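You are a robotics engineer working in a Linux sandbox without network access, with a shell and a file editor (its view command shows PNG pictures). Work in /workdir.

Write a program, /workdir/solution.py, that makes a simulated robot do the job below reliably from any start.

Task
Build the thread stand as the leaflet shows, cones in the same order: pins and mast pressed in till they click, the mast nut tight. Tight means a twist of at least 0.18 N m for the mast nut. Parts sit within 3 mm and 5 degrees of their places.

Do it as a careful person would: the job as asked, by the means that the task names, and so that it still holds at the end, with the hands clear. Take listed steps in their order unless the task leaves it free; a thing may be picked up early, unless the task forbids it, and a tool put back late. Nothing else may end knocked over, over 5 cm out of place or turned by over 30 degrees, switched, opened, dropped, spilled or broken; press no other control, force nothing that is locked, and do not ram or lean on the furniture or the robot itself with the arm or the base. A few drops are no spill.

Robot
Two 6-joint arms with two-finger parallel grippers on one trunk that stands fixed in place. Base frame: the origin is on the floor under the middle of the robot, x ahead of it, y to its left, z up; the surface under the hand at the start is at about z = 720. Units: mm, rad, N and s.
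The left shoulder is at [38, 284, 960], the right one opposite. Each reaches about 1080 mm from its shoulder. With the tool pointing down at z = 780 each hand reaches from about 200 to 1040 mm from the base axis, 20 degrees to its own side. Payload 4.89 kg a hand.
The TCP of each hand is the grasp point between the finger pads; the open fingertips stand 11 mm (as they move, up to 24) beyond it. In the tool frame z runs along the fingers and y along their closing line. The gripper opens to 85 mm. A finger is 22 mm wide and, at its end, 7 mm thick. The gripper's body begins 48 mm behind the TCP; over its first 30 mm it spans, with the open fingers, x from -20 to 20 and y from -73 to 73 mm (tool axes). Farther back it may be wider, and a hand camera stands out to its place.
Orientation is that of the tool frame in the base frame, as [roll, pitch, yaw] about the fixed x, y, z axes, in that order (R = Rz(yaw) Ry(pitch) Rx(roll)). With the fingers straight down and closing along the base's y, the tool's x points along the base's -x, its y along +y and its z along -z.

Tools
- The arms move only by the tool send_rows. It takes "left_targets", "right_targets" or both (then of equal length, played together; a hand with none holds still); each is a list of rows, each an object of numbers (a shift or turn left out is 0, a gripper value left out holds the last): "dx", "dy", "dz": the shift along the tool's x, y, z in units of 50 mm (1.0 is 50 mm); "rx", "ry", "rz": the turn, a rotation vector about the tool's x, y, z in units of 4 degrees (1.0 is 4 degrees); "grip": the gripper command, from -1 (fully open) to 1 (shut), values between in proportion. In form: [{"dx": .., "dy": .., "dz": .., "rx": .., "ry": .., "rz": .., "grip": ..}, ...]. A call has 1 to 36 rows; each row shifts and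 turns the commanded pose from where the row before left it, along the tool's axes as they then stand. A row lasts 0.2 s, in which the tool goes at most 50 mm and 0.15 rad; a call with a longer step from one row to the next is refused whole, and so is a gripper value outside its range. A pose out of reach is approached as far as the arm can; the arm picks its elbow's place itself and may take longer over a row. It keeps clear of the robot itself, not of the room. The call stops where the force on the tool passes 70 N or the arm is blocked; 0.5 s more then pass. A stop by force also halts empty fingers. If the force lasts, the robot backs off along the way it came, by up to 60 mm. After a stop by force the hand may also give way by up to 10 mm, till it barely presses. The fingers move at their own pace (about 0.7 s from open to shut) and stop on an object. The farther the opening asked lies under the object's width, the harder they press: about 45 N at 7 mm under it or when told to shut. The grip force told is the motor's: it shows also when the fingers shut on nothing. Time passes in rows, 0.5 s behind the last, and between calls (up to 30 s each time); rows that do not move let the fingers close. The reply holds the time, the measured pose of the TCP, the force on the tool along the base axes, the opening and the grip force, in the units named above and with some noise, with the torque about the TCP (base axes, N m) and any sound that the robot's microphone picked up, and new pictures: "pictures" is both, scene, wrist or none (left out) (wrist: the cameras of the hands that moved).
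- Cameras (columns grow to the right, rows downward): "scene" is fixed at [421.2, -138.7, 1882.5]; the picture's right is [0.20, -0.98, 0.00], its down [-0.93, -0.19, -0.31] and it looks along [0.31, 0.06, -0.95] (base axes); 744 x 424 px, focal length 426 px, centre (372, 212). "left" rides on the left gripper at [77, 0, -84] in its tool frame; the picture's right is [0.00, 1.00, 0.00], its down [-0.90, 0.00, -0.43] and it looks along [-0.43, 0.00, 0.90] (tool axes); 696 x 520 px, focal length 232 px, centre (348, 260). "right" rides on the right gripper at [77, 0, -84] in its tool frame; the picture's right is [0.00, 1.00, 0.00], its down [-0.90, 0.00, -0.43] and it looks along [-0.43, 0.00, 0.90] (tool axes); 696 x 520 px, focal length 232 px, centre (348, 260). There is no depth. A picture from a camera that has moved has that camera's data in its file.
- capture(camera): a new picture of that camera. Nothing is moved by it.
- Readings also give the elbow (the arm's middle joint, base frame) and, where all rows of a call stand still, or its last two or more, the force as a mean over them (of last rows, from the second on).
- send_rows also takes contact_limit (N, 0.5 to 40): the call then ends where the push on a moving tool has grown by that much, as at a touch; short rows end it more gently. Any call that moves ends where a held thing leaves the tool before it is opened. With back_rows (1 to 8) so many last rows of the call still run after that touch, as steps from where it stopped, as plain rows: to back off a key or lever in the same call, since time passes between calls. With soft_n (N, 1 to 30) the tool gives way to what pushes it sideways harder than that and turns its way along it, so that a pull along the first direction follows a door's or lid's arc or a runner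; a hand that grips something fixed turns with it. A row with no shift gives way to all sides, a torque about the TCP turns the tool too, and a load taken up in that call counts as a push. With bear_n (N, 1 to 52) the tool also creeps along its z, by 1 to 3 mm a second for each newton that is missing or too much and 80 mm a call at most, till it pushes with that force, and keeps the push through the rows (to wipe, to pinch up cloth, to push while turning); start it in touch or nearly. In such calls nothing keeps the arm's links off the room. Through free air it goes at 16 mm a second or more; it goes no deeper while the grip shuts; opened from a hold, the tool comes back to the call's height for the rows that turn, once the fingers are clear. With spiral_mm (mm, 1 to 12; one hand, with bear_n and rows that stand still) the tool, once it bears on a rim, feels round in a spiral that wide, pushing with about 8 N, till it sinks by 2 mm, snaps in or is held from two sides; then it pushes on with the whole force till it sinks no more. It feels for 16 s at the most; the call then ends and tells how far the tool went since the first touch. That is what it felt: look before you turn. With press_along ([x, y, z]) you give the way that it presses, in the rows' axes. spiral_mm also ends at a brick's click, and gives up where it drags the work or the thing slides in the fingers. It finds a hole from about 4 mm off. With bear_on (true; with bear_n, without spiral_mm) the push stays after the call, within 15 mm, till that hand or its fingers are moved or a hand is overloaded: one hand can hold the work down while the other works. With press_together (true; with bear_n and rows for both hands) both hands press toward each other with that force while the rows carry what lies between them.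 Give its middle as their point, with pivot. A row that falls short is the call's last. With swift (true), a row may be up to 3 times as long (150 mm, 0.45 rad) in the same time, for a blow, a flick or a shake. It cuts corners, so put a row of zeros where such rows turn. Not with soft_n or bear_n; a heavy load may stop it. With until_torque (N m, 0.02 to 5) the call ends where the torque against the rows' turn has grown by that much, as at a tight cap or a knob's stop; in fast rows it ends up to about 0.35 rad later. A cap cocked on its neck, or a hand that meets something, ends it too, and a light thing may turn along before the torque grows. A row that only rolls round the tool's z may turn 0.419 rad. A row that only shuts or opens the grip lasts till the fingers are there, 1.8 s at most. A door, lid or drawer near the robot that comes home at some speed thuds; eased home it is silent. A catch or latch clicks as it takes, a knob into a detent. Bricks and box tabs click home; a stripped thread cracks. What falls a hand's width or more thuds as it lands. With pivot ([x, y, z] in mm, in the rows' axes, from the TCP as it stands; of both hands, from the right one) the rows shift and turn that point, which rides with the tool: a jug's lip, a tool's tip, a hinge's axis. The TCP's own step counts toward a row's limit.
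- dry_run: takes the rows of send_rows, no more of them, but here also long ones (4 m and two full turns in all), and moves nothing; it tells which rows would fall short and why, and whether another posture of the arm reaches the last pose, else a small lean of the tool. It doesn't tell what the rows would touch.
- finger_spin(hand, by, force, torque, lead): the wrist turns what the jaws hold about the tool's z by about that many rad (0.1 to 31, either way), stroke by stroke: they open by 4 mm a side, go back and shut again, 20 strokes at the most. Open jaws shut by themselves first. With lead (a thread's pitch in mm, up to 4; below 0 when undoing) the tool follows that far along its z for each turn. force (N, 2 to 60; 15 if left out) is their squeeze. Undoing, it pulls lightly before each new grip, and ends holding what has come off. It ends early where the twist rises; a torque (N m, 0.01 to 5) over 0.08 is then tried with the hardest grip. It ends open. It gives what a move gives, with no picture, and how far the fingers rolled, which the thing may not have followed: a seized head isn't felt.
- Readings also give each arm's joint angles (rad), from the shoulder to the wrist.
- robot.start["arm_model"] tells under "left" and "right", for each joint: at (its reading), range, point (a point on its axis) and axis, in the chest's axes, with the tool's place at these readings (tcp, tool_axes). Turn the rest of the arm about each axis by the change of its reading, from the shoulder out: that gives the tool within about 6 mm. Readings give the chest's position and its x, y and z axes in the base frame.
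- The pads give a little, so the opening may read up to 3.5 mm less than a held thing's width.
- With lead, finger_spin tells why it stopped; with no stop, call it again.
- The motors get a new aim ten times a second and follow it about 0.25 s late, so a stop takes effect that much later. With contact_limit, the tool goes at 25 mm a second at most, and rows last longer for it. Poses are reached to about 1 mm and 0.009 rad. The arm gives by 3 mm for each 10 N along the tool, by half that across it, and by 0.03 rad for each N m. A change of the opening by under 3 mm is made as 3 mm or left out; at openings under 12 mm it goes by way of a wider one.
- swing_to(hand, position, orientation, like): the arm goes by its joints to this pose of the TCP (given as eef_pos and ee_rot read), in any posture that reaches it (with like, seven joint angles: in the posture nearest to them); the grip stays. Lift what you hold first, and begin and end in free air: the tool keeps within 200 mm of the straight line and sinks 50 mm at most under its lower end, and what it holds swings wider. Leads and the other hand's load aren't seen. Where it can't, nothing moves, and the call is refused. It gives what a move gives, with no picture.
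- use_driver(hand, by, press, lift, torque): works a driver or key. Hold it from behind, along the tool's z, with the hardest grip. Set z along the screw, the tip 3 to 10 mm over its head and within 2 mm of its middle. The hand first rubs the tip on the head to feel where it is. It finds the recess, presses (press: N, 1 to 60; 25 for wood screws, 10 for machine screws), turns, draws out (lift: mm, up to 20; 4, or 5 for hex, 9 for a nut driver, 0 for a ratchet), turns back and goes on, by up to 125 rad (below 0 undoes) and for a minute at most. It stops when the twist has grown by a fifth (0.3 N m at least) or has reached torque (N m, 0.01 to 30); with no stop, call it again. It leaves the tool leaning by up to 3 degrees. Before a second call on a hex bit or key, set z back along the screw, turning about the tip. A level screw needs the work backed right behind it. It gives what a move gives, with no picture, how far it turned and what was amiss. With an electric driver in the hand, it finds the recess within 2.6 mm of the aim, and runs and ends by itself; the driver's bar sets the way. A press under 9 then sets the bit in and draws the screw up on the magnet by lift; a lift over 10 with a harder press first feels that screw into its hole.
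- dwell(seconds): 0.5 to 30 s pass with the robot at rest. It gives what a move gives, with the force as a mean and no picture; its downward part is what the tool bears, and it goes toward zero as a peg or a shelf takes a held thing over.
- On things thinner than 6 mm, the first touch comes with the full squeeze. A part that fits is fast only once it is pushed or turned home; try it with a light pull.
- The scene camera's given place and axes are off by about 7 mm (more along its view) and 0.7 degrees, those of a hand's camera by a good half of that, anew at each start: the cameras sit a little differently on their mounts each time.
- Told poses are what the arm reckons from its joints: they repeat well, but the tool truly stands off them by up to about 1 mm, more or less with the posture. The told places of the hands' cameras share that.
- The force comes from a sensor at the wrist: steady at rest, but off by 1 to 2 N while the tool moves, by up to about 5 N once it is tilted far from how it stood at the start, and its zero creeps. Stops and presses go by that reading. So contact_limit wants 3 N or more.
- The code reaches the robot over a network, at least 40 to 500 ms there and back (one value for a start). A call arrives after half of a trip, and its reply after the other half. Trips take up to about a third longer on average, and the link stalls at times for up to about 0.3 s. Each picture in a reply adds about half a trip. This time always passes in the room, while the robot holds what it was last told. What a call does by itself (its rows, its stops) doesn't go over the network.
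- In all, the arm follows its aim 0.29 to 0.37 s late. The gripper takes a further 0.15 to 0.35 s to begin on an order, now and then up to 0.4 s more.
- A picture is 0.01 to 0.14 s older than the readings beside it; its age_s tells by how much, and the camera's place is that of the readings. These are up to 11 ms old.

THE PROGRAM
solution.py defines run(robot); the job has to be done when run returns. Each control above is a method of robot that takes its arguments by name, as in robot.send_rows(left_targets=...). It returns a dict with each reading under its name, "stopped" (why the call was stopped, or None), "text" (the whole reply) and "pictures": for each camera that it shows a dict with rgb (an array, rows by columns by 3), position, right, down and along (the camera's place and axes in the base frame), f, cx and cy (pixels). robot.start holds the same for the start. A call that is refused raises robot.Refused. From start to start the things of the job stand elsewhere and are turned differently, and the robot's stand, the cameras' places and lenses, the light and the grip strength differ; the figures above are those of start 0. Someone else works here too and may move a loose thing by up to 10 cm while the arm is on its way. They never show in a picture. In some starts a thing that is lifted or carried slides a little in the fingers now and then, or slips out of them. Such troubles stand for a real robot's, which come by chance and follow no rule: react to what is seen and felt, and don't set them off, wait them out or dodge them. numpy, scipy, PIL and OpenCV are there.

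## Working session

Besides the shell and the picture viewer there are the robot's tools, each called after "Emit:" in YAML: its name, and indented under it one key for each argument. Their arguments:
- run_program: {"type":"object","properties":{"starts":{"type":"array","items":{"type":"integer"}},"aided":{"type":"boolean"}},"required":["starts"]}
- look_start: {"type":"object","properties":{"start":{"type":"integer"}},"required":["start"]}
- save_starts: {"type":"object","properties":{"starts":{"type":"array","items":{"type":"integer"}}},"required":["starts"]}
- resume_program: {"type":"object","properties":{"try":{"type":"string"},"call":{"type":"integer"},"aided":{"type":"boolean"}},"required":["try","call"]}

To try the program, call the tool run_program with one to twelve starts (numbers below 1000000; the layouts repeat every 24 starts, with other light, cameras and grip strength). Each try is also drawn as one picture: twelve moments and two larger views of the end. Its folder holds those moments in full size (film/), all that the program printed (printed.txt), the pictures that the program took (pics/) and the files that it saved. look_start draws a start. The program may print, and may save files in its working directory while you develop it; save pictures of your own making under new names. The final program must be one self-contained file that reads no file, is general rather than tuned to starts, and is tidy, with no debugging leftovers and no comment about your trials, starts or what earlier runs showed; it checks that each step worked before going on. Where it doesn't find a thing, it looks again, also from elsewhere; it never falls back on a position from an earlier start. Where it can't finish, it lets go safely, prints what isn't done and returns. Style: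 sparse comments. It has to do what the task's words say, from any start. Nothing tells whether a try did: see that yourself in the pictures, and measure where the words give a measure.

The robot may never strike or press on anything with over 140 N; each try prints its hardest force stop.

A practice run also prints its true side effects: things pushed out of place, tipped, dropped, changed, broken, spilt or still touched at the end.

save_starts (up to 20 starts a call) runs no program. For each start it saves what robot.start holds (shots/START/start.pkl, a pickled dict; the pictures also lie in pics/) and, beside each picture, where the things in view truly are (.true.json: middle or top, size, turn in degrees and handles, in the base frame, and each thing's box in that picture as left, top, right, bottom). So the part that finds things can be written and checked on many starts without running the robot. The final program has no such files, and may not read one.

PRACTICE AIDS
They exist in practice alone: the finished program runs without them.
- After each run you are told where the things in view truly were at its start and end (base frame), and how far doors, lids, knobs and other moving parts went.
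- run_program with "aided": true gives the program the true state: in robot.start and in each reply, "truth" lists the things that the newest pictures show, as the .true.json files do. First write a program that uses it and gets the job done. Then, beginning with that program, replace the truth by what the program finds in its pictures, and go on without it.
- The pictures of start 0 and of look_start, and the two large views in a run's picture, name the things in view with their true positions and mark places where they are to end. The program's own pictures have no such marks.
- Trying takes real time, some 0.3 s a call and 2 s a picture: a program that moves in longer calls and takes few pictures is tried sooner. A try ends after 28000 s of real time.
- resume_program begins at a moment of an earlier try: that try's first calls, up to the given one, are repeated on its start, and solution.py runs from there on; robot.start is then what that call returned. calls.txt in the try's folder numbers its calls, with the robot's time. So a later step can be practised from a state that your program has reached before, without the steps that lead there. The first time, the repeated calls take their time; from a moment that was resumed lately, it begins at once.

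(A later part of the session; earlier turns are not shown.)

```bash
cd /workdir && cat src/f_job.py
```

```text
# ---------------------------------------------------------------- the job

# Poses of the left hand, z over the table; the right hand mirrors them.
STATIONS = ((640, 430, 340, 0, 0), (620, 110, 340, 0, 0), (800, 90, 340, 0, 0), (830, 400, 340, 0, 0),
            (930, 480, 340, 2.7, -0.35), (930, 160, 340, 2.5, -0.35))
MORE_STATIONS = ((500, 200, 340, 0, 0), (740, 260, 340, 0, 0), (700, 600, 340, 0, 0), (900, 330, 340, 2.6, -0.2))
HOME = (480, 600, 370, 0, 0)
CHECK_POSES = ((0, 0, 210), (0, 0.45, 180), (1.5, 0.1, 180), (2.6, 0, 220), (-1.5, 0.1, 180), (-0.3, -0.25, 180))
BENEATH = {HOLDER: (PIN_TOP, SEATS[PIN].level), MAST: (SOCKET, 0),
           GUIDE: (MAST, SEATS[MAST].level), NUT: (GUIDE, SEATS[GUIDE].level)}
PECKS = ((0, 0), (1, 0), (-1, 0), (0, 1), (0, -1), (2, 0), (-2, 0), (1, 1), (-1, -1), (1, -1), (-1, 1), (3, 0), (-3, 0))
NUT_TORQUE = 0.3
PATIENCE, SEARCHES = 30, 4  # steps without a part being mounted, and searches in vain


class Hands:
    """Moving, looking, taking and putting down."""

    def __init__(self, robot):
        self.robot, self.bench = robot, Bench()
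        self.arms = [Arm(robot, side) for side in ("left", "right")]
        self.duds = []  # places where a part was sought or gripped in vain
        self.attempts = 0  # at mounting the part in hand

    def move(self, arm, *corners, **options):
        """Returns whether the hand touched something."""
        stopped = arm.follow(*corners, **options)
        if stopped and "as much as was asked" not in stopped: note("stop", stopped[:90], arm.p, arm.force)  #DEV
        if arm.held and not arm.gripping():
            arm.wait(1)
            if not arm.gripping():
                lost, arm.held = arm.load(), None
                note("LOST", lost, lost.p, arm.width, arm.squeeze, arm.reply.get("heard"))  #DEV
                arm.jaws(arm.hold[0].opening)
                self.ascend(arm)
                raise Trouble(f"the {lost} slipped out of the fingers")
        if arm.held and "left the tool" in str(stopped) and len(corners) == 1:  # it only slid
            return self.move(arm, *corners, **options)
        if stopped and "contact_limit" not in options:
            raise Trouble(f"the {arm.side} arm was stopped: {stopped}")
        return bool(stopped)

    def ascend(self, arm):
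        """Straight up, till the hand is over anything that may stand on the table."""
        self.move(arm, *self.bench.climb(arm, arm.aim, HEADROOM))

    def station(self, arm, pose):
        return moved(np.array(pose) * [1, arm.sign, 1, arm.sign, 1], self.bench.z * UP)

    def park(self, *arms):
        for arm in arms:
            if norm(arm.p - self.station(arm, HOME)[:3]) > 20:
                across, down, gap = self.bench.route(arm, self.station(arm, HOME), arm.width)
                self.cross(arm, across + down, gap)

    def cross(self, arm, corners, gap, **options):
        """Follows a planned way, feeling along it if it is tight."""
        if gap < 3: note("tight route", gap, arm.q, corners[-1])  #DEV
        if gap < -8 or self.move(arm, *corners, **options, **({"contact_limit": 8} if gap < 0 else {})):
            raise Trouble(f"something is in the way of the {arm.side} arm")
        arm.anchor()

    def travel(self, arm, goal, width):
        """Takes an empty hand to a place over the goal; returns the corners of the way down."""
        self.park(*[other for other in self.arms if other is not arm])
        across, down, gap = self.bench.route(arm, goal, max(width, arm.width))
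        self.cross(arm, across, gap)
        if abs(width - arm.width) > 3:
            arm.jaws(width)
        return down or [goal]

    def go(self, arm, goal, width=85):
        self.move(arm, *self.travel(arm, goal, width))

    def carry(self, arm, goal):
        self.cross(arm, *self.bench.low_route(arm, goal), step=26)

    def look(self, arm):
        return View(arm.picture(), arm)

    def look_from(self, arm, q):
        self.go(arm, q)
        return self.look(arm)

    def locate(self, thing, view):
        """Refits a thing that should be in view, or what carries it."""
        bench, thing = self.bench, thing.on or thing
        found, match = refit(thing, [view], bench, [t for t in bench.things if t.on is thing])
        note("locate", thing, found.p - thing.p, wrap(found.yaw - thing.yaw) * 100, match)  #DEV
        if thing.kind is BASE and match < 0.65:
            found = find_slab(BASE, [view], Plan(thing.p[:2], (340, 340), 4.0), thing.p[2])
            if found and mismatch(found, thing) > 6:
                bench.put(thing, found)
                raise Trouble("the base has moved")
        elif match > 0.4 and mismatch(found, thing) < 25:
            bench.put(thing, found)
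        else:
            if thing.kind in PARTS:
                bench.things.remove(thing)
            raise Trouble(f"the {thing} is not where it was")

    def reach_for(self, way, width):
        """Takes the fingers down to the way's pose, as corrected by two looks at the part."""
        arm, part, before = way.arm, way.part, copy.copy(way.part)
        self.bench.failed.append(way.q)
        down = self.travel(arm, backed_off(way.q, 70), width)
        self.locate(part, self.look(arm))
        self.move(arm, *down)
        arm.anchor()
        self.locate(part, self.look(arm))
        turn = part.R @ before.R.T
        q = np.r_[part.p + turn @ (way.q[:3] - before.p), way.q[3] + np.arctan2(turn[1, 0], turn[0, 0]), way.q[4]]
        self.move(arm, backed_off(q, 55))
        arm.idle_force = arm.force
        touched = self.move(arm, q, contact_limit=6)
        note("reach", part, arm.side, q, arm.p - q[:3], touched, arm.force)  #DEV
        if norm(arm.p - q[:3]) > 4:
            self.move(arm, backed_off(q, 70))
            raise Trouble(f"the hand met something on its way to the {part}")
        if touched:
            self.relax(arm)

    def grasp(self, way):
        bench, arm, part, grip = self.bench, way.arm, way.part, way.hold[0]
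        self.reach_for(way, grip.opening)
        arm.jaws(max(grip.width - grip.pinch, 0))
        arm.shut_width = arm.width
        note("grasp", part, arm.width, arm.squeeze, arm.force)  #DEV
        if not (arm.gripping() and -grip.give < arm.width - grip.width < 2.5):
            arm.jaws(grip.opening)
            self.move(arm, backed_off(arm.aim, 70))
            if part.kind in PARTS:
                bench.things.remove(part)
                self.duds.append(part.middle)
            raise Trouble(f"the fingers did not close on the {part}")
        bench.failed.pop()

    def pick(self, way):
        arm, part = way.arm, way.part
        self.grasp(way)
        arm.held, arm.hold = as_held(part, way.hold[0], arm), way.hold
        self.bench.things.remove(part)
        self.attempts = 0
        self.move(arm, moved(arm.aim, self.bench.rise(part) * (part.axis if part.on else UP)))

    def lower(self, arm, place):
        """Lowers the load till it touches; returns its height over the place."""
        self.move(arm, moved(arm.aim, UP * (place.p[2] - arm.load().p[2] - 2)), contact_limit=5)
        note("lower", arm.load().p - place.p, arm.force, arm.clicked)  #DEV
        return arm.load().p[2] - place.p[2]

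    def push(self, arm, force):
        """Pushes down till the force has grown by that much, unless a click has been heard."""
        if not arm.clicked:
            self.move(arm, moved(arm.aim, -UP * (12 + force / 2)), step=2, contact_limit=force)
            note("push", arm.p, arm.force, arm.clicked)  #DEV

    def relax(self, arm):
        """Takes the push off the work."""
        for _ in range(3):
            push = arm.force[2] - arm.idle_force[2]
            if push < 3:
                break
            self.move(arm, moved(arm.aim, UP * push / 2.2))
        arm.sync()

    def release(self, arm, part):
        arm.held = None
        self.relax(arm)
        arm.jaws(arm.hold[0].width + 12)
        self.move(arm, withdrawn(arm.aim, self.bench.way_out(part)))

    def put_down(self, way):
        arm, spot = way.arm, way.part
        self.carry(arm, holding(arm, spot, way.q[3], 25))
        arm.idle_force = arm.force
        self.lower(arm, spot)
        self.bench.things.append(spot)
        self.release(arm, spot)


class Stocktaker(Hands):
    """Finding out where everything is, at the start and after a mishap."""

    def __init__(self, robot):
        super().__init__(robot)
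        self.base = Thing(BASE, np.zeros(3))
        for kind in PARTS:
            for y, colour in zip((0,) if kind in (MAST, GUIDE, NUT) else PLACES, CONE_ORDER):
                self.bench.seats.append(Thing(kind, np.array([0.0, y, SEATS[kind].level]),
                                              colour=colour if kind is CONE else "", on=self.base, mounted=True))
        self.views, self.stock = [], []  # the last survey in which all was accounted for, and what it showed
        self.strays, self.futile = [], 0  # parts found again, and searches in a row that left one missing

    def sweep(self, arm, stations):
        return [self.look_from(arm, self.station(arm, pose)) for pose in stations]

    def survey(self, stations=STATIONS):
        return [view for arm in self.arms for view in self.sweep(arm, stations)]

    def check_camera(self, arm):
        """Surveys the arm's side and calibrates its camera on the guide."""
        z, views = self.bench.z, self.sweep(arm, STATIONS)
        table = Plan((700, 0), (250, 400), 10).level(z)
        arm.table_colour = np.median([np.median(v.sample(v.rgb, table)[v.shows(table)], 0) for v in views[:4]], 0)
        guide = find_guide(views, Plan(), z + 18) or find_guide(self.sweep(arm, MORE_STATIONS), Plan(), z + 18)
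        if guide is None:
            raise Trouble("the guide was not found")
        bearing = arm.bearing(guide.p)
        spot = (arm.shoulder + heading(bearing) * min(apart(guide.p, arm.shoulder), 740))[:2]
        self.go(arm, np.r_[spot, z + 340, bearing, 0])
        close = []
        for yaw, tilt, height in CHECK_POSES:
            self.move(arm, np.r_[spot, z + height, bearing + yaw, tilt])
            close.append(self.look(arm))
        self.move(arm, np.r_[spot, z + 340, bearing, 0])
        arm.camera_fix, eyelets = calibrate(close, guide)
        arm.table = eyelets - 28
        for view in views:
            view.refresh()
        self.views += views
        note("camera", arm.side, arm.camera_fix, arm.table)  #DEV
        dev.pickle.dump({a.side: (a.camera_fix, a.table or 720, a.table_colour) for a in self.arms}, open("cal.pkl", "wb"))  #DEV

    def missing(self):
        """The seats for which no part is known."""
        parts = [t for kind in PARTS for t in self.bench.loose(kind)] + [arm.held for arm in self.arms if arm.held]
        names, seats = [str(part) for part in parts], []
        for seat in self.bench.seats:
            if str(seat) in names:
                names.remove(str(seat))
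            else:
                seats.append(seat)
        return seats

    def take_stock(self):
        """Finds the kit as it is laid out at the start."""
        bench = self.bench
        bench.z = np.mean([arm.table for arm in self.arms])
        self.find_kit(self.views)
        if self.missing() or not bench.one(LEAFLET):
            self.find_kit(self.views + self.survey(MORE_STATIONS))
        if not (bench.one(BASE) and bench.one(RACK)):
            self.views = self.survey()
            raise Trouble("the base or the rack was not found")
        self.remember(self.views)

    def find_kit(self, views):
        bench, z, coarse, fine = self.bench, self.bench.z, Plan(cell=4.0), Plan()
        base, rack = find_slab(BASE, views, coarse, z), find_slab(RACK, views, coarse, z)
        bench.things = []
        if not (base and rack):
            return
        bench.put(self.base, base)
        bench.things += [self.base, rack] + self.rack_places(PIN, rack) + self.rack_places(MAST, rack)
        leaflet = find_leaflet(views, coarse, z, base)
        for kind in (PAD, HOLDER, CONE, NUT):
            for part in find_upright(kind, views, fine, z + 18 * (kind is PAD)):
                printed = leaflet and leaflet.distance(part.p) < 10
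                twice = any(apart(t.p, part.p) < 25 for t in bench.things if t.kind in PARTS)
                if str(part) in map(str, self.missing()) and not (printed or twice):
                    bench.things.append(part)
        bench.things += pad_board(bench.all(PAD), z)
        guide = find_guide(views, fine, z + 18)
        if guide:
            guide = fit(nearest(views, guide.p), guide, (3, 2, 1.5))[0]
            bench.things += [guide, Thing(CRADLE, guide.at(0, 0, -18), guide.R)]
            bench.things += [Thing(TRESTLE, guide.at(0, y, -18), guide.R) for y in (-82, 82)]
        bench.wall = max([t.p[0] + 45 for t in bench.things] + [leaflet.p[0] + 150 if leaflet else rack.p[0] + 200])
        bench.things += [leaflet] if leaflet else []

    @staticmethod
    def rack_places(kind, rack):
        holes = {PIN: RACK_PINS, MAST: (RACK_MAST,)}.get(kind, ())
        return [Thing(kind, rack.at(0, y, RACK_FLOOR), rack.R, on=rack) for y in holes]

    def remember(self, views):
        self.views, self.stock = views, [copy.copy(thing) for thing in self.bench.things]
        note("stock", [(str(t), t.p[:2].round()) for t in self.stock if t.kind in PARTS + (BASE,) and not t.mounted], "missing", list(map(str, self.missing())))  #DEV

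    def review(self):
        """Looks the table over again, and searches for the parts that are not where they were."""
        bench, views = self.bench, self.survey()
        for thing in list(bench.things):
            if thing.kind in PARTS + (BASE, RACK) and not thing.on:
                blockers = [t for t in bench.things if t.kind in PARTS and t is not thing]
                found, match = refit(thing, nearest(views, thing.middle), bench, blockers)
                if thing.kind in PARTS:
                    if match < 0.25:
                        note("pruned", thing, thing.p, match)  #DEV
                        bench.things.remove(thing)
                elif match > 0.6:
                    bench.put(thing, found)
                else:
                    bench.put(thing, find_slab(thing.kind, views, Plan(cell=4.0), bench.z) or thing)
        for seat in self.missing():
            self.seek(seat, views, self.views)
        if self.missing():
            more = self.survey(MORE_STATIONS)
            for seat in self.missing():
                self.seek(seat, more, [])
        self.futile = self.futile + 1 if self.missing() else 0
        if not self.missing():
            self.remember(views)

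    def berths(self, wanted):
        """The holes and posts into or onto which a part like this may have fallen."""
        bench = self.bench
        places = self.rack_places(wanted.kind, bench.one(RACK))
        if wanted.kind is bench.seats[0].kind:
            places += [Thing(s.kind, s.p, s.R, wanted.colour, s.on) for s in bench.seats if s.kind is wanted.kind]
< truncated lines 314-360 >
... < np.inf and bench.route(way.arm, way.q, 85)[2] > 3]
        finally:
            bench.suspects = []
        self.ascend(ways[0].arm)
        return views

    def adopt(self, part):
        """A part that only needs to lie on its seat may stay if it is found there."""
        for seat in self.bench.seats:
            if str(seat) == str(part) and part.kind in (PAD, HOLDER, CONE, GUIDE) and mismatch(part, seat) < 4:
                return self.bench.fill(seat)
        self.bench.things.append(part)
        self.strays.append(part)


class Job(Stocktaker):
    def __init__(self, robot):
        super().__init__(robot)
        self.doubt = False
        self.prepared_for = None

    def seats_for(self, kind):
        return [seat for seat in self.bench.seats if seat.kind is kind]

    # ---- mounting

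    def approach(self, way):
        """Brings the load just over its seat, aiming at what it has to go on or in."""
        arm, seat, yaw = way.arm, way.part, way.q[3]
        fitting = SEATS[seat.kind]
        side = heading(yaw + np.pi / 2)
        aside = 45 * side * np.sign(side @ (arm.shoulder - seat.p)) * (seat.kind in (HOLDER, GUIDE))
        self.carry(arm, moved(holding(arm, seat, yaw, fitting.hover), aside))
        view = self.look(arm)
        self.locate(seat, view)
        place = copy.copy(seat)
        if seat.kind in BENEATH:
            kind, level = BENEATH[seat.kind]
            expected = Thing(kind, seat.p + UP * (level - fitting.level), seat.R)
            found, match = fit([view], expected, (5, 3, 2, 1.5), leeway=(3, 3, 1))
            note("under", expected, found.p - expected.p, match)  #DEV
            if match > 0.55 and apart(found.p, expected.p) < 5:
                place.p = place.p + found.p - expected.p
        self.move(arm, holding(arm, place, yaw, fitting.hover))
        arm.idle_force = arm.force
        if not self.move(arm, holding(arm, place, yaw, fitting.entry + 5), contact_limit=5):
            arm.settle(place.p, arm.held.p)

    def peck(self, arm, seat, sure=False):
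        """One try at the seat; returns how high over it the load stops."""
        height = self.lower(arm, seat)
        if seat.kind in PRESSED:
            self.push(arm, 20 if sure or height < SEATS[seat.kind].caught else 14)
        return arm.load().p[2] - seat.p[2]

    def insert(self, arm, seat):
        """Lets the load down, trying round the aim till it clicks or sinks in. It may have slid in the fingers."""
        fitting, aim, tries = SEATS[seat.kind], arm.aim.copy(), []
        for ahead, aside in PECKS:
            q = moved(aim, spin(aim[3]) @ [ahead, aside, 0] * fitting.step)
            if tries:
                self.move(arm, moved(arm.aim, UP * (aim[2] - arm.aim[2])), q)
            tries.append((self.peck(arm, seat), q))
            if arm.clicked or seat.kind is not PIN and tries[-1][0] < fitting.caught:
                return
            aim[2] = max(aim[2], arm.p[2] + 4 + fitting.entry * (seat.kind in PRESSED))
            low, q = min(tries, key=lambda t: t[0])
            if low < -15:
                break
            if max(height for height, _ in tries) - low > fitting.dip:
                if low < tries[-1][0]:
                    self.move(arm, moved(arm.aim, UP * (aim[2] - arm.aim[2])), np.r_[q[:2], aim[2:]])
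                if self.peck(arm, seat, True) < low + fitting.dip / 2:
                    return
        self.move(arm, moved(arm.aim, UP * (aim[2] - arm.aim[2] + 10)))
        raise Trouble(f"the {seat} did not find its way into its place")

    def press(self, seat):
        """Presses a pin or the mast home with shut fingertips; returns whether it is home."""
        top, ways = seat.at(0, 0, seat.kind.height), []
        for arm in self.arms:
            yaws = arm.bearing(top) + np.radians(np.arange(-180, 181, 12))
            q = np.array([np.r_[top + UP * fingertip(0), yaw, 0] for yaw in yaws])
            others = self.bench.having([t for t in self.bench.things if apart(t.p, top) > 6 or t.kind is BASE])
            cost = others.rate(arm, np.stack([q, moved(q, 20 * UP)]), 0)
            ways.append(Way(cost.min(), arm, q=q[cost.argmin()]))
        way = cheapest(ways)
        if way.cost == np.inf:
            return False
        arm = way.arm
        self.go(arm, moved(way.q, 20 * UP), 0)
        arm.settle(top)
        arm.clicked = False
        touched = self.move(arm, moved(arm.aim, -25 * UP), contact_limit=5)
        if touched:
            self.push(arm, 36)
            self.push(arm, 12)
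        home = touched and (arm.clicked or abs(arm.p[2] - way.q[2]) < 1.2)
        self.move(arm, moved(way.q, 20 * UP))
        return home

    def screw(self, arm, way, most, **options):
        """Turns the nut till the twist rises; returns how far the fingers rolled and why they stopped."""
        rolled, stopped = 0.0, None
        while not stopped and rolled < most:
            reply = arm.read(self.robot.finger_spin(hand=arm.side, by=12 * way, force=20, lead=float(way), **options))
            rolled, stopped = rolled + max(abs(reply["fingers rolled"]), 1), reply["stopped"]
            note("spin", arm.p, arm.q[3], rolled, stopped, reply.get("heard"))  #DEV
        arm.sync()
        return rolled, str(stopped)

    def tighten(self, arm):
        """Returns whether the nut ran down its whole thread and came tight; if not, it is undone."""
        arm.held = None
        rolled, stopped = self.screw(arm, 1, 70, torque=NUT_TORQUE)
        tight = rolled > 25 and "rose to the torque" in stopped
        if not tight:
            self.screw(arm, -1, 44)
        return tight

    def mount(self, arm):
        bench, kind = self.bench, arm.held.kind
        seats = [seat for seat in self.seats_for(bench.seats[0].kind) if str(seat) == str(arm.held)]
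        way = cheapest(w for seat in seats for w in bench.ways(arm, seat, [arm.hold], True))
        self.attempts += 1
        if way.cost == np.inf or self.attempts > 2:
            return self.get_rid(arm)
        seat = way.part
        bench.failed.append(way.q)
        arm.clicked = False
        try:
            self.approach(way)
            self.insert(arm, seat)
        except Trouble:
            if not (kind in PRESSED and arm.clicked):
                raise
        bench.failed.pop()
        home = self.tighten(arm) if kind is NUT else arm.clicked
        standing = Thing(kind, seat.p, seat.R, seat.colour, self.base)
        bench.things.append(standing)
        self.release(arm, seat)
        if kind in PRESSED:
            home = home or self.press(seat)
        elif kind is not NUT:
            bench.things.remove(standing)
            found, match = fit([self.look(arm)], seat, (4, 2.5, 1.5))
            note("verify", seat, found.p - seat.p, wrap(found.yaw - seat.yaw) * 100, match)  #DEV
            home = match > 0.45 and apart(found.p, seat.p) < 4.5
        if not home:
            raise Trouble(f"the {seat} is not home")
        bench.things = [thing for thing in bench.things if thing is not standing]
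        bench.fill(seat)

    # ---- making room and reach

    def get_rid(self, arm):
        spots = self.bench.free_spots(arm.load(), self.views)
        way = cheapest(w for spot in spots for w in self.bench.ways(arm, spot, [arm.hold], True))
        if way.cost == np.inf:
            raise Trouble(f"there is no room to put the {arm.held} down")
        self.put_down(way)

    def set_aside(self, part, later, worth=np.inf):
        """Moves a part to a free spot from which it can be taken to its seat later, if that costs less than worth."""
        later, options = later.having([t for t in later.things if t is not part]), []
        spots = list(self.bench.free_spots(part, self.views))
        for spot in spots:
            there = self.bench.transfer(self.arms, [part], [spot])
            if total_cost(there) < np.inf:
                onward = total_cost(later.transfer(self.arms, [spot], self.seats_for(part.kind)))
                if onward == np.inf and needs_standing(spot):  # it can be stood up in a further move
                    onward = 30 + total_cost(later.transfer(self.arms, [spot], [s for s in spots if s.upright]))
                if onward < worth:
                    options.append((total_cost(there) + onward + 8 * needs_standing(spot), there))
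        if options:
            take, give = min(options, key=lambda option: option[0])[1]
            note("aside", part, give.part.p, take.cost + give.cost, take.arm.side, take.q, give.q)  #DEV
            self.pick(take)
            self.put_down(give)
        return bool(options)

    def make_room(self, part):
        """Moves the loose part that is most in the way of taking this one."""
        bench = self.bench
        others = [t for kind in PARTS for t in bench.loose(kind) if t is not part]
        cleared = bench.having([t for t in bench.things if t not in others])
        way = cheapest(w for arm in self.arms for w in cleared.ways(arm, part, holds_for(part.kind)))
        if way.cost == np.inf or not others:
            return False
        path = np.stack([way.q, backed_off(way.q, 70)])
        other = min(others, key=lambda t: bench.having([t]).clearance(way.arm, path, way.hold[0].opening).min())
        note("make room", other)  #DEV
        return self.set_aside(other, bench)

    def shove(self, part):
        """Pushes a part that no grip can get at out into the open."""
        shoves = [shove for arm in self.arms for shove in self.bench.shoves(arm, part)]
        way, stroke = min(shoves, key=lambda shove: shove[0].cost, default=(Way(np.inf), None))
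        note("shove", part, way.cost, way.arm and way.arm.side, way.q, stroke)  #DEV
        if way.cost == np.inf:
            return False
        arm = way.arm
        self.reach_for(way, 0)
        self.bench.things.remove(part)
        self.doubt = True
        self.move(arm, moved(arm.aim, stroke), contact_limit=8)
        clear = moved(arm.aim, -4 * unit(stroke))
        self.move(arm, clear, moved(clear, 70 * UP))
        return True

    def draw_base_near(self):
        """Slides the base a little if no hand could stand upright over the mast."""
        base, bench = self.base, self.bench
        others = [t for t in bench.things if t is not base and t.on is not base]

        def stretch(shift):
            top = base.p + shift + UP * 294
            return min(arm.links(np.r_[top, arm.bearing(top), 0])["stretch"] for arm in self.arms)

        def will_do(shift):
            return stretch(shift) < MAX_STRETCH - 8 and min(t.distance(base.skin + shift).min() for t in others) > 6

        if stretch(0) < MAX_STRETCH - 1.5:
            return False
        shifts = sorted((np.array([x, y, 0]) for x in range(-120, 1, 4) for y in range(-120, 121, 4)), key=norm)
        shift = next(filter(will_do, shifts), None)
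        way = cheapest(w for arm in self.arms for w in bench.ways(arm, base, holds_for(BASE)))
        note("drag", shift, way.cost)  #DEV
        if shift is None or way.cost == np.inf:
            return False
        arm = way.arm
        self.grasp(way)
        self.move(arm, moved(arm.aim, shift * (1 + 2 / norm(shift))), step=6)
        self.move(arm, arm.q)
        arm.jaws(44)
        self.move(arm, backed_off(arm.aim, 70))
        bench.put(base, base.shifted(shift))
        self.doubt = True
        return True

    def clear_ahead(self, kind):
        """Moves a part now if it would be hard to get at once the stand is built up."""
        bench = self.bench
        before = [seat for seat in bench.seats if PARTS.index(seat.kind) < PARTS.index(kind)]
        used = {seat.kind for seat in before}
        later = bench.having([t for t in bench.things if t.mounted or t.kind not in used] + before)
        for part in bench.loose(kind) if before else ():
            cost = total_cost(later.transfer(self.arms, [part], self.seats_for(kind)))
            if cost > 9:
                return self.set_aside(part, later, cost - 4)
        return False

    # ---- deciding

    def next_part(self):
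        bench, kind = self.bench, self.bench.seats[0].kind
        for seat in self.missing():
            if seat.kind is kind:
                raise Trouble(f"the {seat} was not found")
        if self.prepared_for is not kind:
            if self.draw_base_near() or self.clear_ahead(GUIDE) or self.clear_ahead(NUT):
                return
            self.prepared_for = kind
        parts = [part for part in bench.loose(kind) if part in self.strays][:1] or bench.loose(kind)
        take, _ = bench.transfer(self.arms, parts, self.seats_for(kind))
        note("====", kind.name, take.cost, _.cost, take.arm and take.arm.side, take.q, _.q)  #DEV
        part = take.part or parts[0]
        if (take.part is None or needs_standing(part)) and self.set_aside(part, bench):
            return
        if take.part is None:
            if self.make_room(part) or self.shove(part):
                return
            bench.things.remove(part)
            self.duds.append(part.middle)
            raise Trouble(f"the {part} is out of reach")
        self.pick(take)

    def step(self):
        for arm in self.arms:
            if arm.table is None:
                return self.check_camera(arm)
            if arm.held:
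                return self.mount(arm)
        if not self.stock:
            self.take_stock()
        elif self.doubt:
            self.review()
        else:
            return self.next_part()
        self.doubt = False

    def build(self):
        """Works till the stand is built or nothing helps any more; returns what last went wrong."""
        idle, trouble = 0, None
        while self.bench.seats and idle < PATIENCE and self.futile < SEARCHES:
            left = len(self.bench.seats)
            try:
                self.step()
            except (Trouble, self.robot.Refused, ValueError, IndexError) as caught:
                if not isinstance(caught, Trouble): note("EXCEPTION", __import__("traceback").format_exc())  #DEV
                note("TROUBLE", caught)  #DEV
                trouble, self.doubt = caught, True
            if len(self.bench.seats) < left:
                idle, self.doubt = 0, False
            else:
                idle += 1
        return trouble

    def let_go(self):
        for arm in self.arms:
            try:
                if arm.held:
                    self.get_rid(arm)
                self.park(arm)
            except (Trouble, self.robot.Refused) as trouble:
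                print(f"The {arm.side} hand could not withdraw: {trouble}.")


def run(robot):
    robot = dev.Rec(robot)  #DEV
    global REC; REC = robot  #DEV
    job = Job(robot)
    trouble = job.build()
    job.let_go()
    if job.bench.seats:
        print(f"Not finished: {trouble}. Still to mount: {', '.join(map(str, job.bench.seats))}.")
        robot.capture(camera="scene")  #DEV
```

```bash
cd /workdir && cat src/e_plan.py
```

```text
# ---------------------------------------------------------------- planning

@dataclass(eq=False)
class Grip:
    width: float  # between the pads
    floor: float  # how far down the part the fingertips reach, from its underside
    leans: tuple  # of the hand against the part's axis, in degrees
    turn: float = 0.0  # the hand's yaw against the part's
    pinch: float = 13.0  # how far under its width the jaws are sent
    give: float = 4.0  # how far the part and the pads yield
    cost: float = 0.0
    shift: float = 0.0  # off the middle of a bar
    play: float = 20.0  # how much wider than the part the jaws open

    @property
    def opening(self):
        return self.width + self.play


@dataclass
class Way:
    """How an arm can hold a part where it stands."""
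    cost: float
    arm: Arm = None
    part: Thing = None
    hold: tuple = None  # grip and lean
    q: np.ndarray = None


@dataclass
class Seat:
    level: float  # of the part's underside over the table
    entry: float  # how far the part slides on or in
    hover: float  # the height over the seat at which it is brought
    caught: float  # the height under which it must have found its way
    dip: float  # a try that ends so much lower than another has found it, too
    step: float  # between tries round the aim


HEADROOM = 290
LEANS = (0, 10, 20, 30, 40, 50, 58, 66)
GRIPS = {
    BASE: [Grip(26, 27, (0,), ACROSS)],
    PIN: [Grip(10, 48, LEANS + (76, 100, 125)), Grip(10, 28, (50, 66, 90), cost=2),
          Grip(10, 66, (50, 66, 90), cost=2), Grip(10, 0, (90, 125), cost=4),
          *[Grip(10, floor, (50, 90), cost=7, play=10) for floor in (0, 28, 48, 66)]],
    PAD: [Grip(56, -3, (0, 10, 20, 30, 50), pinch=8, give=11, play=12)],
    HOLDER: [Grip(24, 25.5, LEANS), Grip(40, 4, (45, 60, 90, 135), cost=4)],
    CONE: [Grip(29.5, 101.5, LEANS), Grip(49, 55, (50, 66, 90, 120), give=6, cost=4)],
    MAST: [Grip(18, 150, (45, 55, 66), play=46), Grip(18, 150, (45, 55, 66), cost=2),
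           Grip(10, 150, (45, 55, 66), ACROSS, cost=3),
           *[Grip(width, floor, (60, 90, 125), turn, cost=3 + abs(floor - 110) / 20, play=16)
             for width, turn in ((18, 0), (10, ACROSS)) for floor in (10, 60, 110, 175)]],
    GUIDE: [Grip(22, -6, (0, 10, 20, 30, 40), ACROSS),
            *[Grip(22, -6, (0, 30, 55), ACROSS, cost=6, shift=y, play=12) for y in (-130, -70, 70, 130)]],
    NUT: [Grip(27.6, 3, (0, 10, 20, 30, 40, 50)), Grip(27.6, -3, (90, 125, 140), cost=3),
          Grip(27.6, -3, (25, 45, 65, 115, 135, 160), cost=8, play=10)],
    FINGERTIPS: [Grip(0, 1.5, (0, 20, 35, 50, 65), play=0)],
}
SEATS = {PIN: Seat(6, 12, 44, 8, 5.5, 3), PAD: Seat(18, 78, 92, 25, 50, 3), HOLDER: Seat(25, 71, 85, 16, 50, 2.2),
         CONE: Seat(25, 71, 85, 16, 50, 3.5), MAST: Seat(18.5, 26, 58, 18, 12, 2.5),
         GUIDE: Seat(233.5, 21, 35, 4, 15, 1.3), NUT: Seat(243.5, 11, 22, 9, 4.2, 1.5)}


def holds_for(kind):
    return [(grip, np.radians(lean)) for grip in GRIPS[kind]
            for lean in sorted({s * lean for lean in grip.leans for s in (1, -1)})]


def pitch_of(part, yaw):
    """How far the part's axis is tipped towards the heading."""
    return np.arctan2(heading(yaw) @ part.axis, part.axis[2])


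def closing_line(part, grip):
    """The line along which the jaws must close, or None if any level one will do."""
    if not part.kind.round:
        return part.R @ heading(grip.turn + np.pi / 2)
    return unit(np.cross(UP, part.axis)) if abs(part.axis[2]) < 0.98 else None


def squared_up(part, grip, yaw):
    """The yaw nearest to this one at which the pads lie flat on the part."""
    line = closing_line(part, grip)
    return yaw if line is None else yaw + wrap(np.arctan2(-line[0], line[1]) - yaw, np.pi)


def as_held(part, grip, arm):
    """The part in the tool's frame, once the jaws have centred it."""
    local, side = part.seen_from(arm.p, arm.R), np.array([0, 1.0, 0])
    along = max(grip.floor, 0) + 11
    axis = unit(local.axis * (1 - side))
    return Thing(part.kind, local.at(0, 0, along) * (1 - side) - along * axis,
                 np.c_[np.cross(side, axis), side, axis] @ spin(-grip.turn), part.colour)


def holding(arm, place, yaw, height):
    """The pose that holds the arm's load at this height over a place."""
    if not place.kind.round or not place.upright:
        yaw = squared_up(place, arm.hold[0], yaw)
    lean = np.arctan2(-arm.held.axis[0], -arm.held.axis[2])
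    q = np.array([0, 0, 0, yaw, wrap(lean - pitch_of(place, yaw))])
    return moved(q, place.p + height * UP - tool_axes(q) @ arm.held.p)


def backed_off(q, distance):
    """Away from a grasp, such that the camera keeps a clear view of the part."""
    return np.where(q[..., 4:] > 0, moved(q, distance * UP), withdrawn(q, distance))


class Bench:
    """What is known to stand on the table."""

    def __init__(self):
        self.z, self.wall, self.things = 720.0, np.inf, []
        self.seats = []  # the parts still to be mounted, as they are to stand, in their order
        self.failed = []  # poses at which something went wrong
        self.suspects = []  # where a lost part may be

    def all(self, kind):
        return [thing for thing in self.things if thing.kind is kind]

    def one(self, kind):
        return next(iter(self.all(kind)), None)

    def loose(self, kind):
        return [thing for thing in self.all(kind) if not thing.mounted]

    def fill(self, seat):
        self.seats.remove(seat)
        self.things.append(seat)

    def put(self, thing, found):
        """Notes where the thing was found; what it carries goes along."""
        for rider in self.things + self.seats:
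            if rider.on is thing:
                self.put(rider, rider.seen_from(thing.p, thing.R).carried(found.p, found.R))
        thing.p, thing.R = found.p, found.R

    def having(self, things):
        bench = copy.copy(self)
        bench.things = things
        return bench

    def ground(self, points, margin=0.0, kinds=FLAT):
        """The level of what lies under the points."""
        level = np.full(points.shape[:-1], self.z)
        for thing in self.things:
            if thing.kind in kinds or thing.kind is PAD and thing.mounted:
                near = apart(points, thing.p) < thing.kind.radius + margin
                local = (points[near] - thing.p) @ thing.R
                for piece in thing.kind.pieces:
                    roof = piece.roof(local, margin)
                    level[near] = np.maximum(level[near], (roof > 0) * (thing.p[2] + roof))
        return level

    def rest(self, part, posture, xy, yaw):
        """A part like this one, let down over xy till it lies as low as it can."""
        steepest = 45 if part.kind.radius > 140 else 24
        slopes = np.radians(np.arange(-steepest, steepest + 0.1, 0.5))
        turns = np.array([spin(yaw) @ pitched(slope) @ posture for slope in slopes])
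        half = UP * part.kind.height / 2
        points = np.einsum("sij,nj->sni", turns, part.kind.skin - half) + np.r_[xy, 0]
        levels = (self.ground(points, -3, FLAT + (LEAFLET,)) - points[..., 2]).max(1)
        k = levels.argmin()
        return Thing(part.kind, np.r_[xy, levels[k]] - turns[k] @ half, turns[k], part.colour)

    def spheres(self, arm, q, width, load=None):
        links, local = arm.links(q), hand_spheres(width)
        if load is not None:
            local = np.r_[local, np.c_[load.skin, np.zeros(len(load.skin))]]
        hand = q[..., None, :3] + np.einsum("...ij,kj->...ki", links["axes"], local[:, :3])
        fore = [links["bend"] + (links["elbow"] - links["bend"]) * s for s in np.linspace(0, 0.6, 5)]
        limb = np.stack([(links["wrist"] + links["bend"]) / 2, links["bend"] - 30 * links["link"],
                         fore[0] + links["outward"] * 60, *[point + links["outward"] * 127 for point in fore]], -2)
        return np.concatenate([hand, limb], -2), np.r_[local[:, 3], 52, 52, 56, [62] * len(fore)]

    def clearance(self, arm, q, width, load=None):
        """Empty fingertips may come down on the table and on flat things; the rest of the arm may not."""
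        centres, radii = self.spheres(arm, q, width, load)
        radii = np.broadcast_to(radii, centres.shape[:-1])
        tips = (radii < 10) & (load is None)
        gaps = np.minimum(np.where(tips, np.inf, centres[..., 2] - self.z), self.wall - centres[..., 0])
        for thing in self.things + self.suspects:
            near = ((centres - thing.p) ** 2).sum(-1) < (thing.kind.radius + radii + 40) ** 2
            least = np.where(tips[near] & (thing.kind in FLAT), radii[near] + 3, -np.inf)
            gaps[near] = np.minimum(gaps[near], np.maximum(thing.distance(centres[near]), least))
        return (gaps - radii).min(-1)

    def rate(self, arm, path, width):
        """The cost of working along paths of poses, each from the pose path[0]."""
        links, q = arm.links(path), path[0]
        ok = links["ok"].all(0) & (abs(links["roll"]).max(0) < MAX_ROLL - 0.08) & (abs(q[..., 4]) < 1.4)
        gap = np.full(ok.shape, -1.0)
        gap[ok] = self.clearance(arm, path[:, ok], width).min(0)
        cost = (np.maximum(24 - gap, 0) / 10) ** 2 + (np.maximum(links["stretch"].max(0) - 780, 0) / 20) ** 2
        cost += 2 * abs(q[..., 4]) + 0.1 * abs(links["roll"][0])
        for failed in self.failed:
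            cost += 3 * np.exp(-(((q - failed) / [50, 50, 50, 0.5, 0.4]) ** 2).sum(-1))
        return np.where(gap > 2, cost, np.inf)

    def grasp_poses(self, part, grip, yaws, leans):
        """Poses by lean and yaw in which the part's axis runs across the pads, and which of them reach it."""
        lean, pitch = np.array(leans)[:, None, None], pitch_of(part, yaws)[:, None]
        q = np.zeros((len(leans), len(yaws), 5))
        q[..., 3], q[..., 4:] = yaws, wrap(lean - pitch)
        axes = tool_axes(q)
        depth = 8.8 * np.clip(lean / 0.8, -1, 1) * abs(np.cos(lean))
        depth += np.clip(grip.width / 3, 6, 13) * np.sign(lean) * step_up(np.arcsin(abs(np.sin(lean))), 0.8, 1.6)
        tip = part.at(0, grip.shift, 0) + part.axis * (grip.floor + 11 * abs(np.sin(lean)))
        tip = tip + depth * (heading(yaws) * np.cos(pitch) - UP * np.sin(pitch))
        q[..., :3] = tip - fingertip(grip.width) * axes[..., 2]
        outline = np.einsum("...ij,kj->...ki", axes, finger_points(grip.width, grip.opening))
        points = np.concatenate([backed_off(q, far)[..., None, :3] + outline for far in (0, 15, 30)], -2)
        others = self.having([t for t in self.things if t.kind is not PEDESTAL or apart(t.p, part.p) > 6])
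        lift = np.maximum(others.ground(points, 1.5) + 1 - points[..., 2], 0).max(-1)
        q[..., 2] += lift
        taken = part.at(0, grip.shift, min(grip.floor + 11, part.kind.height))
        return q, (lift == 0) | (points[..., 2].min(-1) + lift < taken[2] - 2.2)

    def rise(self, part):
        """How far the part must go straight up to come free."""
        threaded = any(t.kind in PRESSED and t.mounted and apart(t.p, part.p) < 8 for t in self.things)
        return SEATS[part.kind].hover if part.kind in PRESSED or threaded and part.kind in SEATS else 20

    def ways(self, arm, part, holds, placing=False):
        """The best way for each of the holds."""
        around = self.having([t for t in self.things if t is not part and not (t.mounted and apart(t.p, part.p) < 6)])
        rise, ways = self.rise(part), []
        for grip, group in itertools.groupby(holds, key=lambda hold: hold[0]):
            leans, line = [lean for _, lean in group], closing_line(part, grip)
            yaws = arm.bearing(part.p) + np.radians(np.arange(-180, 181, 12))
            askew = 0 * yaws
            if line is not None:
                askew = np.repeat((0,) if placing or part.kind not in PARTS else (-2, -1, 0, 1, 2), 3)
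                yaws = squared_up(part, grip, arm.bearing(part.p)) + np.resize((-np.pi, 0, np.pi), len(askew))
                yaws += askew * np.radians(14 if part.kind.round else 8)
            q, ok = self.grasp_poses(part, grip, yaws, leans)
            away = withdrawn(q, self.way_out(part)) if placing else backed_off(q, 70)
            path = np.stack([q, moved(q, UP * rise / 2), moved(q, UP * rise), (q + away) / 2, away])
            cost = around.rate(arm, path, grip.opening) + grip.cost + (1.2 if part.kind.round else 3) * askew ** 2
            if part.mounted:
                ok &= (abs(q[..., 4]) < {NUT: 0.01, PAD: 0.6}.get(part.kind, 1.4)) & (grip.shift == 0)
            ok &= (cost < np.inf) & (line is None or abs(line[2]) < 0.6)
            ok[ok] = around.clearance(arm, q[ok], grip.width) > 0
            cost[~ok] = np.inf
            ways += [Way(c.min(), arm, part, (grip, lean), poses[c.argmin()]) for c, poses, lean in zip(cost, q, leans)]
        return ways

    @staticmethod
    def way_out(part):
        return {MAST: 45, NUT: 22}.get(part.kind, 30)

    def transfer(self, arms, parts, places):
        """The cheapest pair of ways, to take and to give, that brings a part to a place of its colour."""
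        best, holds = (Way(np.inf), Way(np.inf)), holds_for(parts[0].kind)
        for arm in arms:
            takes = [way for part in parts for way in self.ways(arm, part, holds) if way.cost < np.inf]
            usable = [hold for hold in holds if any(take.hold == hold for take in takes)]
            gives = [way for place in places for way in self.ways(arm, place, usable, True)]
            pairs = [(a, b) for a in takes for b in gives if a.hold == b.hold and a.part.colour == b.part.colour]
            best = min([best] + pairs, key=total_cost)
        return best

    def shoves(self, arm, part):
        """Ways to push a part clear of what hems it in, with shut fingertips, each with its stroke."""
        around, skin = self.having([t for t in self.things if t is not part]), part.skin

        def room(shift):
            points = skin + shift + UP
            return np.min([self.wall - points[:, 0]] + [t.distance(points) for t in around.things], 0)

        def worth(stroke):
            if min(room(stroke * share).min() for share in np.linspace(0.1, 1, 8)) <= min(room(0).min(), 0) - 1:
                return -np.inf
            return min(np.percentile(room(stroke), 55), 30) / 2 - stroke[0] / 60 - norm(stroke) / 60

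        for face in part.lengthwise + ACROSS * np.arange(4):
            stroke = max((far * heading(face) for far in (45, 90, 135, 180)), key=worth)
            back = skin[skin @ heading(face) < (skin @ heading(face)).min() + 1.5]
            for offset in range(-8, 9, 2) if worth(stroke) > -np.inf else ():
                p = np.r_[back[:, :2].mean(0), back[:, 2].min()] + spin(face) @ [-20, offset, 0]
                tips = Thing(FINGERTIPS, p, spin(face + ACROSS))
                for way in self.ways(arm, tips, holds_for(FINGERTIPS)):
                    if way.cost < np.inf:
                        path = between(way.q, moved(way.q, stroke + 12 * heading(face)), 25)
                        cost = way.cost + around.rate(arm, path[:, None], 0)[0] + abs(offset) / 3 - worth(stroke)
                        yield Way(cost, arm, part, q=way.q), path[-1, :3] - way.q[:3]

    def free_spots(self, part, views):
        """Places on the bare table where the part can be put down."""
        plan = Plan((self.one(BASE).p[0] - 80, 0), (230, 420), 10.0)
        room = np.min([t.distance(plan.level(self.z + 3)) for t in self.things if t is not part], 0)
        room = np.minimum(room, 100) * (cv2.erode(plan.blend(views, bareness, self.z), np.ones((5, 5))) > 0.6)
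        bias = 0.04 * apart(plan.xy, np.array([600, 0])) + 0.03 * apart(plan.xy, part.p)
        for posture in part.kind.postures[:2]:
            half_x, half_y, _ = np.ptp(part.kind.skin @ posture.T, axis=0) / 2
            yaws = (0,) if posture is STANDING else (0, 45, 90, 135) if part.kind is GUIDE else (90, 180, 270)
            for yaw in np.radians(yaws):
                shape = plan.stencil(half_x + 20, boxed(half_x + 5, half_y + 5), yaw) > 0.3
                least = cv2.erode(room, shape.astype(np.uint8), borderValue=0)
                for xy, _ in plan.peaks(np.where(least > 25, least + 50 - bias, 0), 1, 90, 10 // len(yaws)):
                    yield self.rest(part, posture, xy, yaw)

    def vantage(self, arm, point, direction, nearest):
        """The way to look down at the point from that side, from as near as is safe."""
        height, yaw, tilt = np.meshgrid(nearest + np.array([0, 50, 110, 180, 260]),
                                        arm.bearing(point) + np.radians(np.arange(-150, 151, 30)),
                                        (-0.6, -0.3, 0, 0.3, 0.6), indexing="ij")
        sight = height[..., None] * (UP + 0.45 * heading(direction))
        q = np.concatenate([point + sight, np.stack([yaw, tilt], -1)], -1)
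        axes = tool_axes(q)
        q[..., :3] -= axes @ CAMERA
        x, y, z = np.moveaxis(np.einsum("...ij,...i->...j", axes, -sight), -1, 0)
        cost = self.rate(arm, q[None], 85) + height / 60 + 0.5 * abs(yaw - arm.bearing(point))
        line = point + sight[..., None, :] * np.linspace(0.15, 0.8, 14)[:, None]
        cost += 4 * (np.min([t.distance(line) for t in self.things], 0).min(-1) < 6)
        cost[(x < -0.45 * z) | (x > 0.1 * z) | (abs(y) > 0.8 * z) | (q[..., 2] < self.z + 70)] = np.inf
        best = np.unravel_index(cost.argmin(), cost.shape)
        return Way(cost[best], arm, q=q[best])

    def climb(self, arm, q, level):
        """Up from q till the hand is that high over the table, drawing in where the arm is too short."""
        centres, radii = self.spheres(arm, q, arm.width)
        rise = max(self.z + level - (centres[:, 2] - radii).min(), 0)
        poses, inward = [q], -heading(arm.bearing(q))
        for _ in range(int(np.ceil(rise / 30))):
            q = moved(q, UP * rise / np.ceil(rise / 30))
            for _ in range(40):
                if arm.links(q)["stretch"] < MAX_STRETCH - 4:
                    break
                q = moved(q, 4 * inward)
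            poses.append(q)
        return poses

    def route(self, arm, goal, width):
        """A free way for an empty hand: the corners up and across, the corners down, and its least clearance."""
        routes, detours = [], ((0, 1), (80, 1), (200, 1), (120, 0), (-120, 0))
        for level, (pull, tilt) in itertools.product((150, 200, HEADROOM), detours):
            out, down = self.climb(arm, arm.aim, level), self.climb(arm, goal, level)[::-1]
            across = [moved(q, -pull * heading(arm.bearing(q))) * [1, 1, 1, 1, tilt]
                      for q in (out[-1], down[0]) if pull]
            corners = out + across + down
            poses = np.concatenate([between(a, b, 14, 0.07) for a, b in zip(corners, corners[1:])])
            gaps, strained = self.clearance(arm, poses, width), ~arm.links(poses)["ok"][5:]
            cost = (np.maximum(30 - gaps, 0) ** 2).sum() + 1e4 * ((gaps < 1).sum() + strained.sum()) + 8 * len(poses)
            routes.append((cost, out[1:] + across + down[:1], down[1:], gaps[2:-2].min(initial=np.inf)))
        return min(routes, key=lambda route: route[0])[1:]

    def low_route(self, arm, goal):
        """The corners of a way that keeps the load low and clear of everything, and its least clearance."""
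        routes = []
        for lag, dip in ((1, 0), (4, 0), (0.3, 0), (1, 1)):
            routes.append(self.lattice_route(arm, goal, lag, dip))
            if routes[-1][1] > 2:
                break
        return max(routes, key=lambda route: route[1])

    def lattice_route(self, arm, goal, lag, dip, cell=25.0):
        """With a lag over 1 the hand tilts late on its way; with a dip it stands upright halfway."""
        rise = round((goal[2] - arm.aim[2]) / cell)
        line = np.r_[[arm.aim], between(arm.aim, moved(goal, -UP * rise * cell), cell, 0.12)]
        share = np.linspace(0, 1, len(line))
        line[:, 4] = (arm.aim[4] + (goal[4] - arm.aim[4]) * share ** lag) * (1 - dip * np.sin(np.pi * share))
        aside = heading(np.arctan2(*(goal - arm.aim)[1::-1]) + np.pi / 2)
        floors = list(range(min(rise, 0) - 4, max(rise, 0) + 8))
        q = line[:, None, None] + [[np.r_[cell * (j * aside + k * UP), 0, 0] for k in floors] for j in range(-7, 8)]
        heights = q[..., 2] + (tool_axes(q)[..., 2, :] @ arm.held.skin.T).min(-1) - self.z
        gaps, open_ = np.full(heights.shape, -99.0), arm.links(q)["ok"] & (heights > 0)
        gaps[open_] = self.clearance(arm, q[open_], arm.width, arm.held)
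        cost = 1 + abs(heights) / 40 + (np.maximum(30 - gaps, 0) / 6) ** 2 + 500 * (gaps < 6)
        first, last = (0, 7, floors.index(0)), (len(line) - 1, 7, floors.index(rise))
        nodes = cheapest_path(q * [1, 1, 1, 200, 200], cost, first, last)
        return q[nodes][1:], gaps[nodes][1:-1].min(initial=np.inf)


def cheapest_path(points, cost, start, goal):
    """The indices of the path through a lattice that costs least, at this cost per length."""
    cells, edges = np.indices(cost.shape).reshape(3, -1).T, []
    for step in itertools.product((-1, 0, 1), repeat=3):
        a = cells[((cells + step >= 0) & (cells + step < cost.shape)).all(1)]
        a, b = tuple(a.T), tuple((a + step).T)
        edges.append([(norm(points[a] - points[b], axis=1) + 0.1) * (cost[a] + cost[b]),
                      np.ravel_multi_index(a, cost.shape), np.ravel_multi_index(b, cost.shape)])
    weights, a, b = (np.concatenate(column) for column in zip(*edges))
    onward = dijkstra(coo_matrix((weights, (a, b))), indices=np.ravel_multi_index(goal, cost.shape),
                      return_predecessors=True)[1]
    path = [np.ravel_multi_index(start, cost.shape)]
    while onward[path[-1]] >= 0:
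        path.append(onward[path[-1]])
    return np.unravel_index(path, cost.shape)


def cheapest(ways):
    return min(ways, key=lambda way: way.cost, default=Way(np.inf))


def total_cost(ways):
    return sum(way.cost for way in ways)
```

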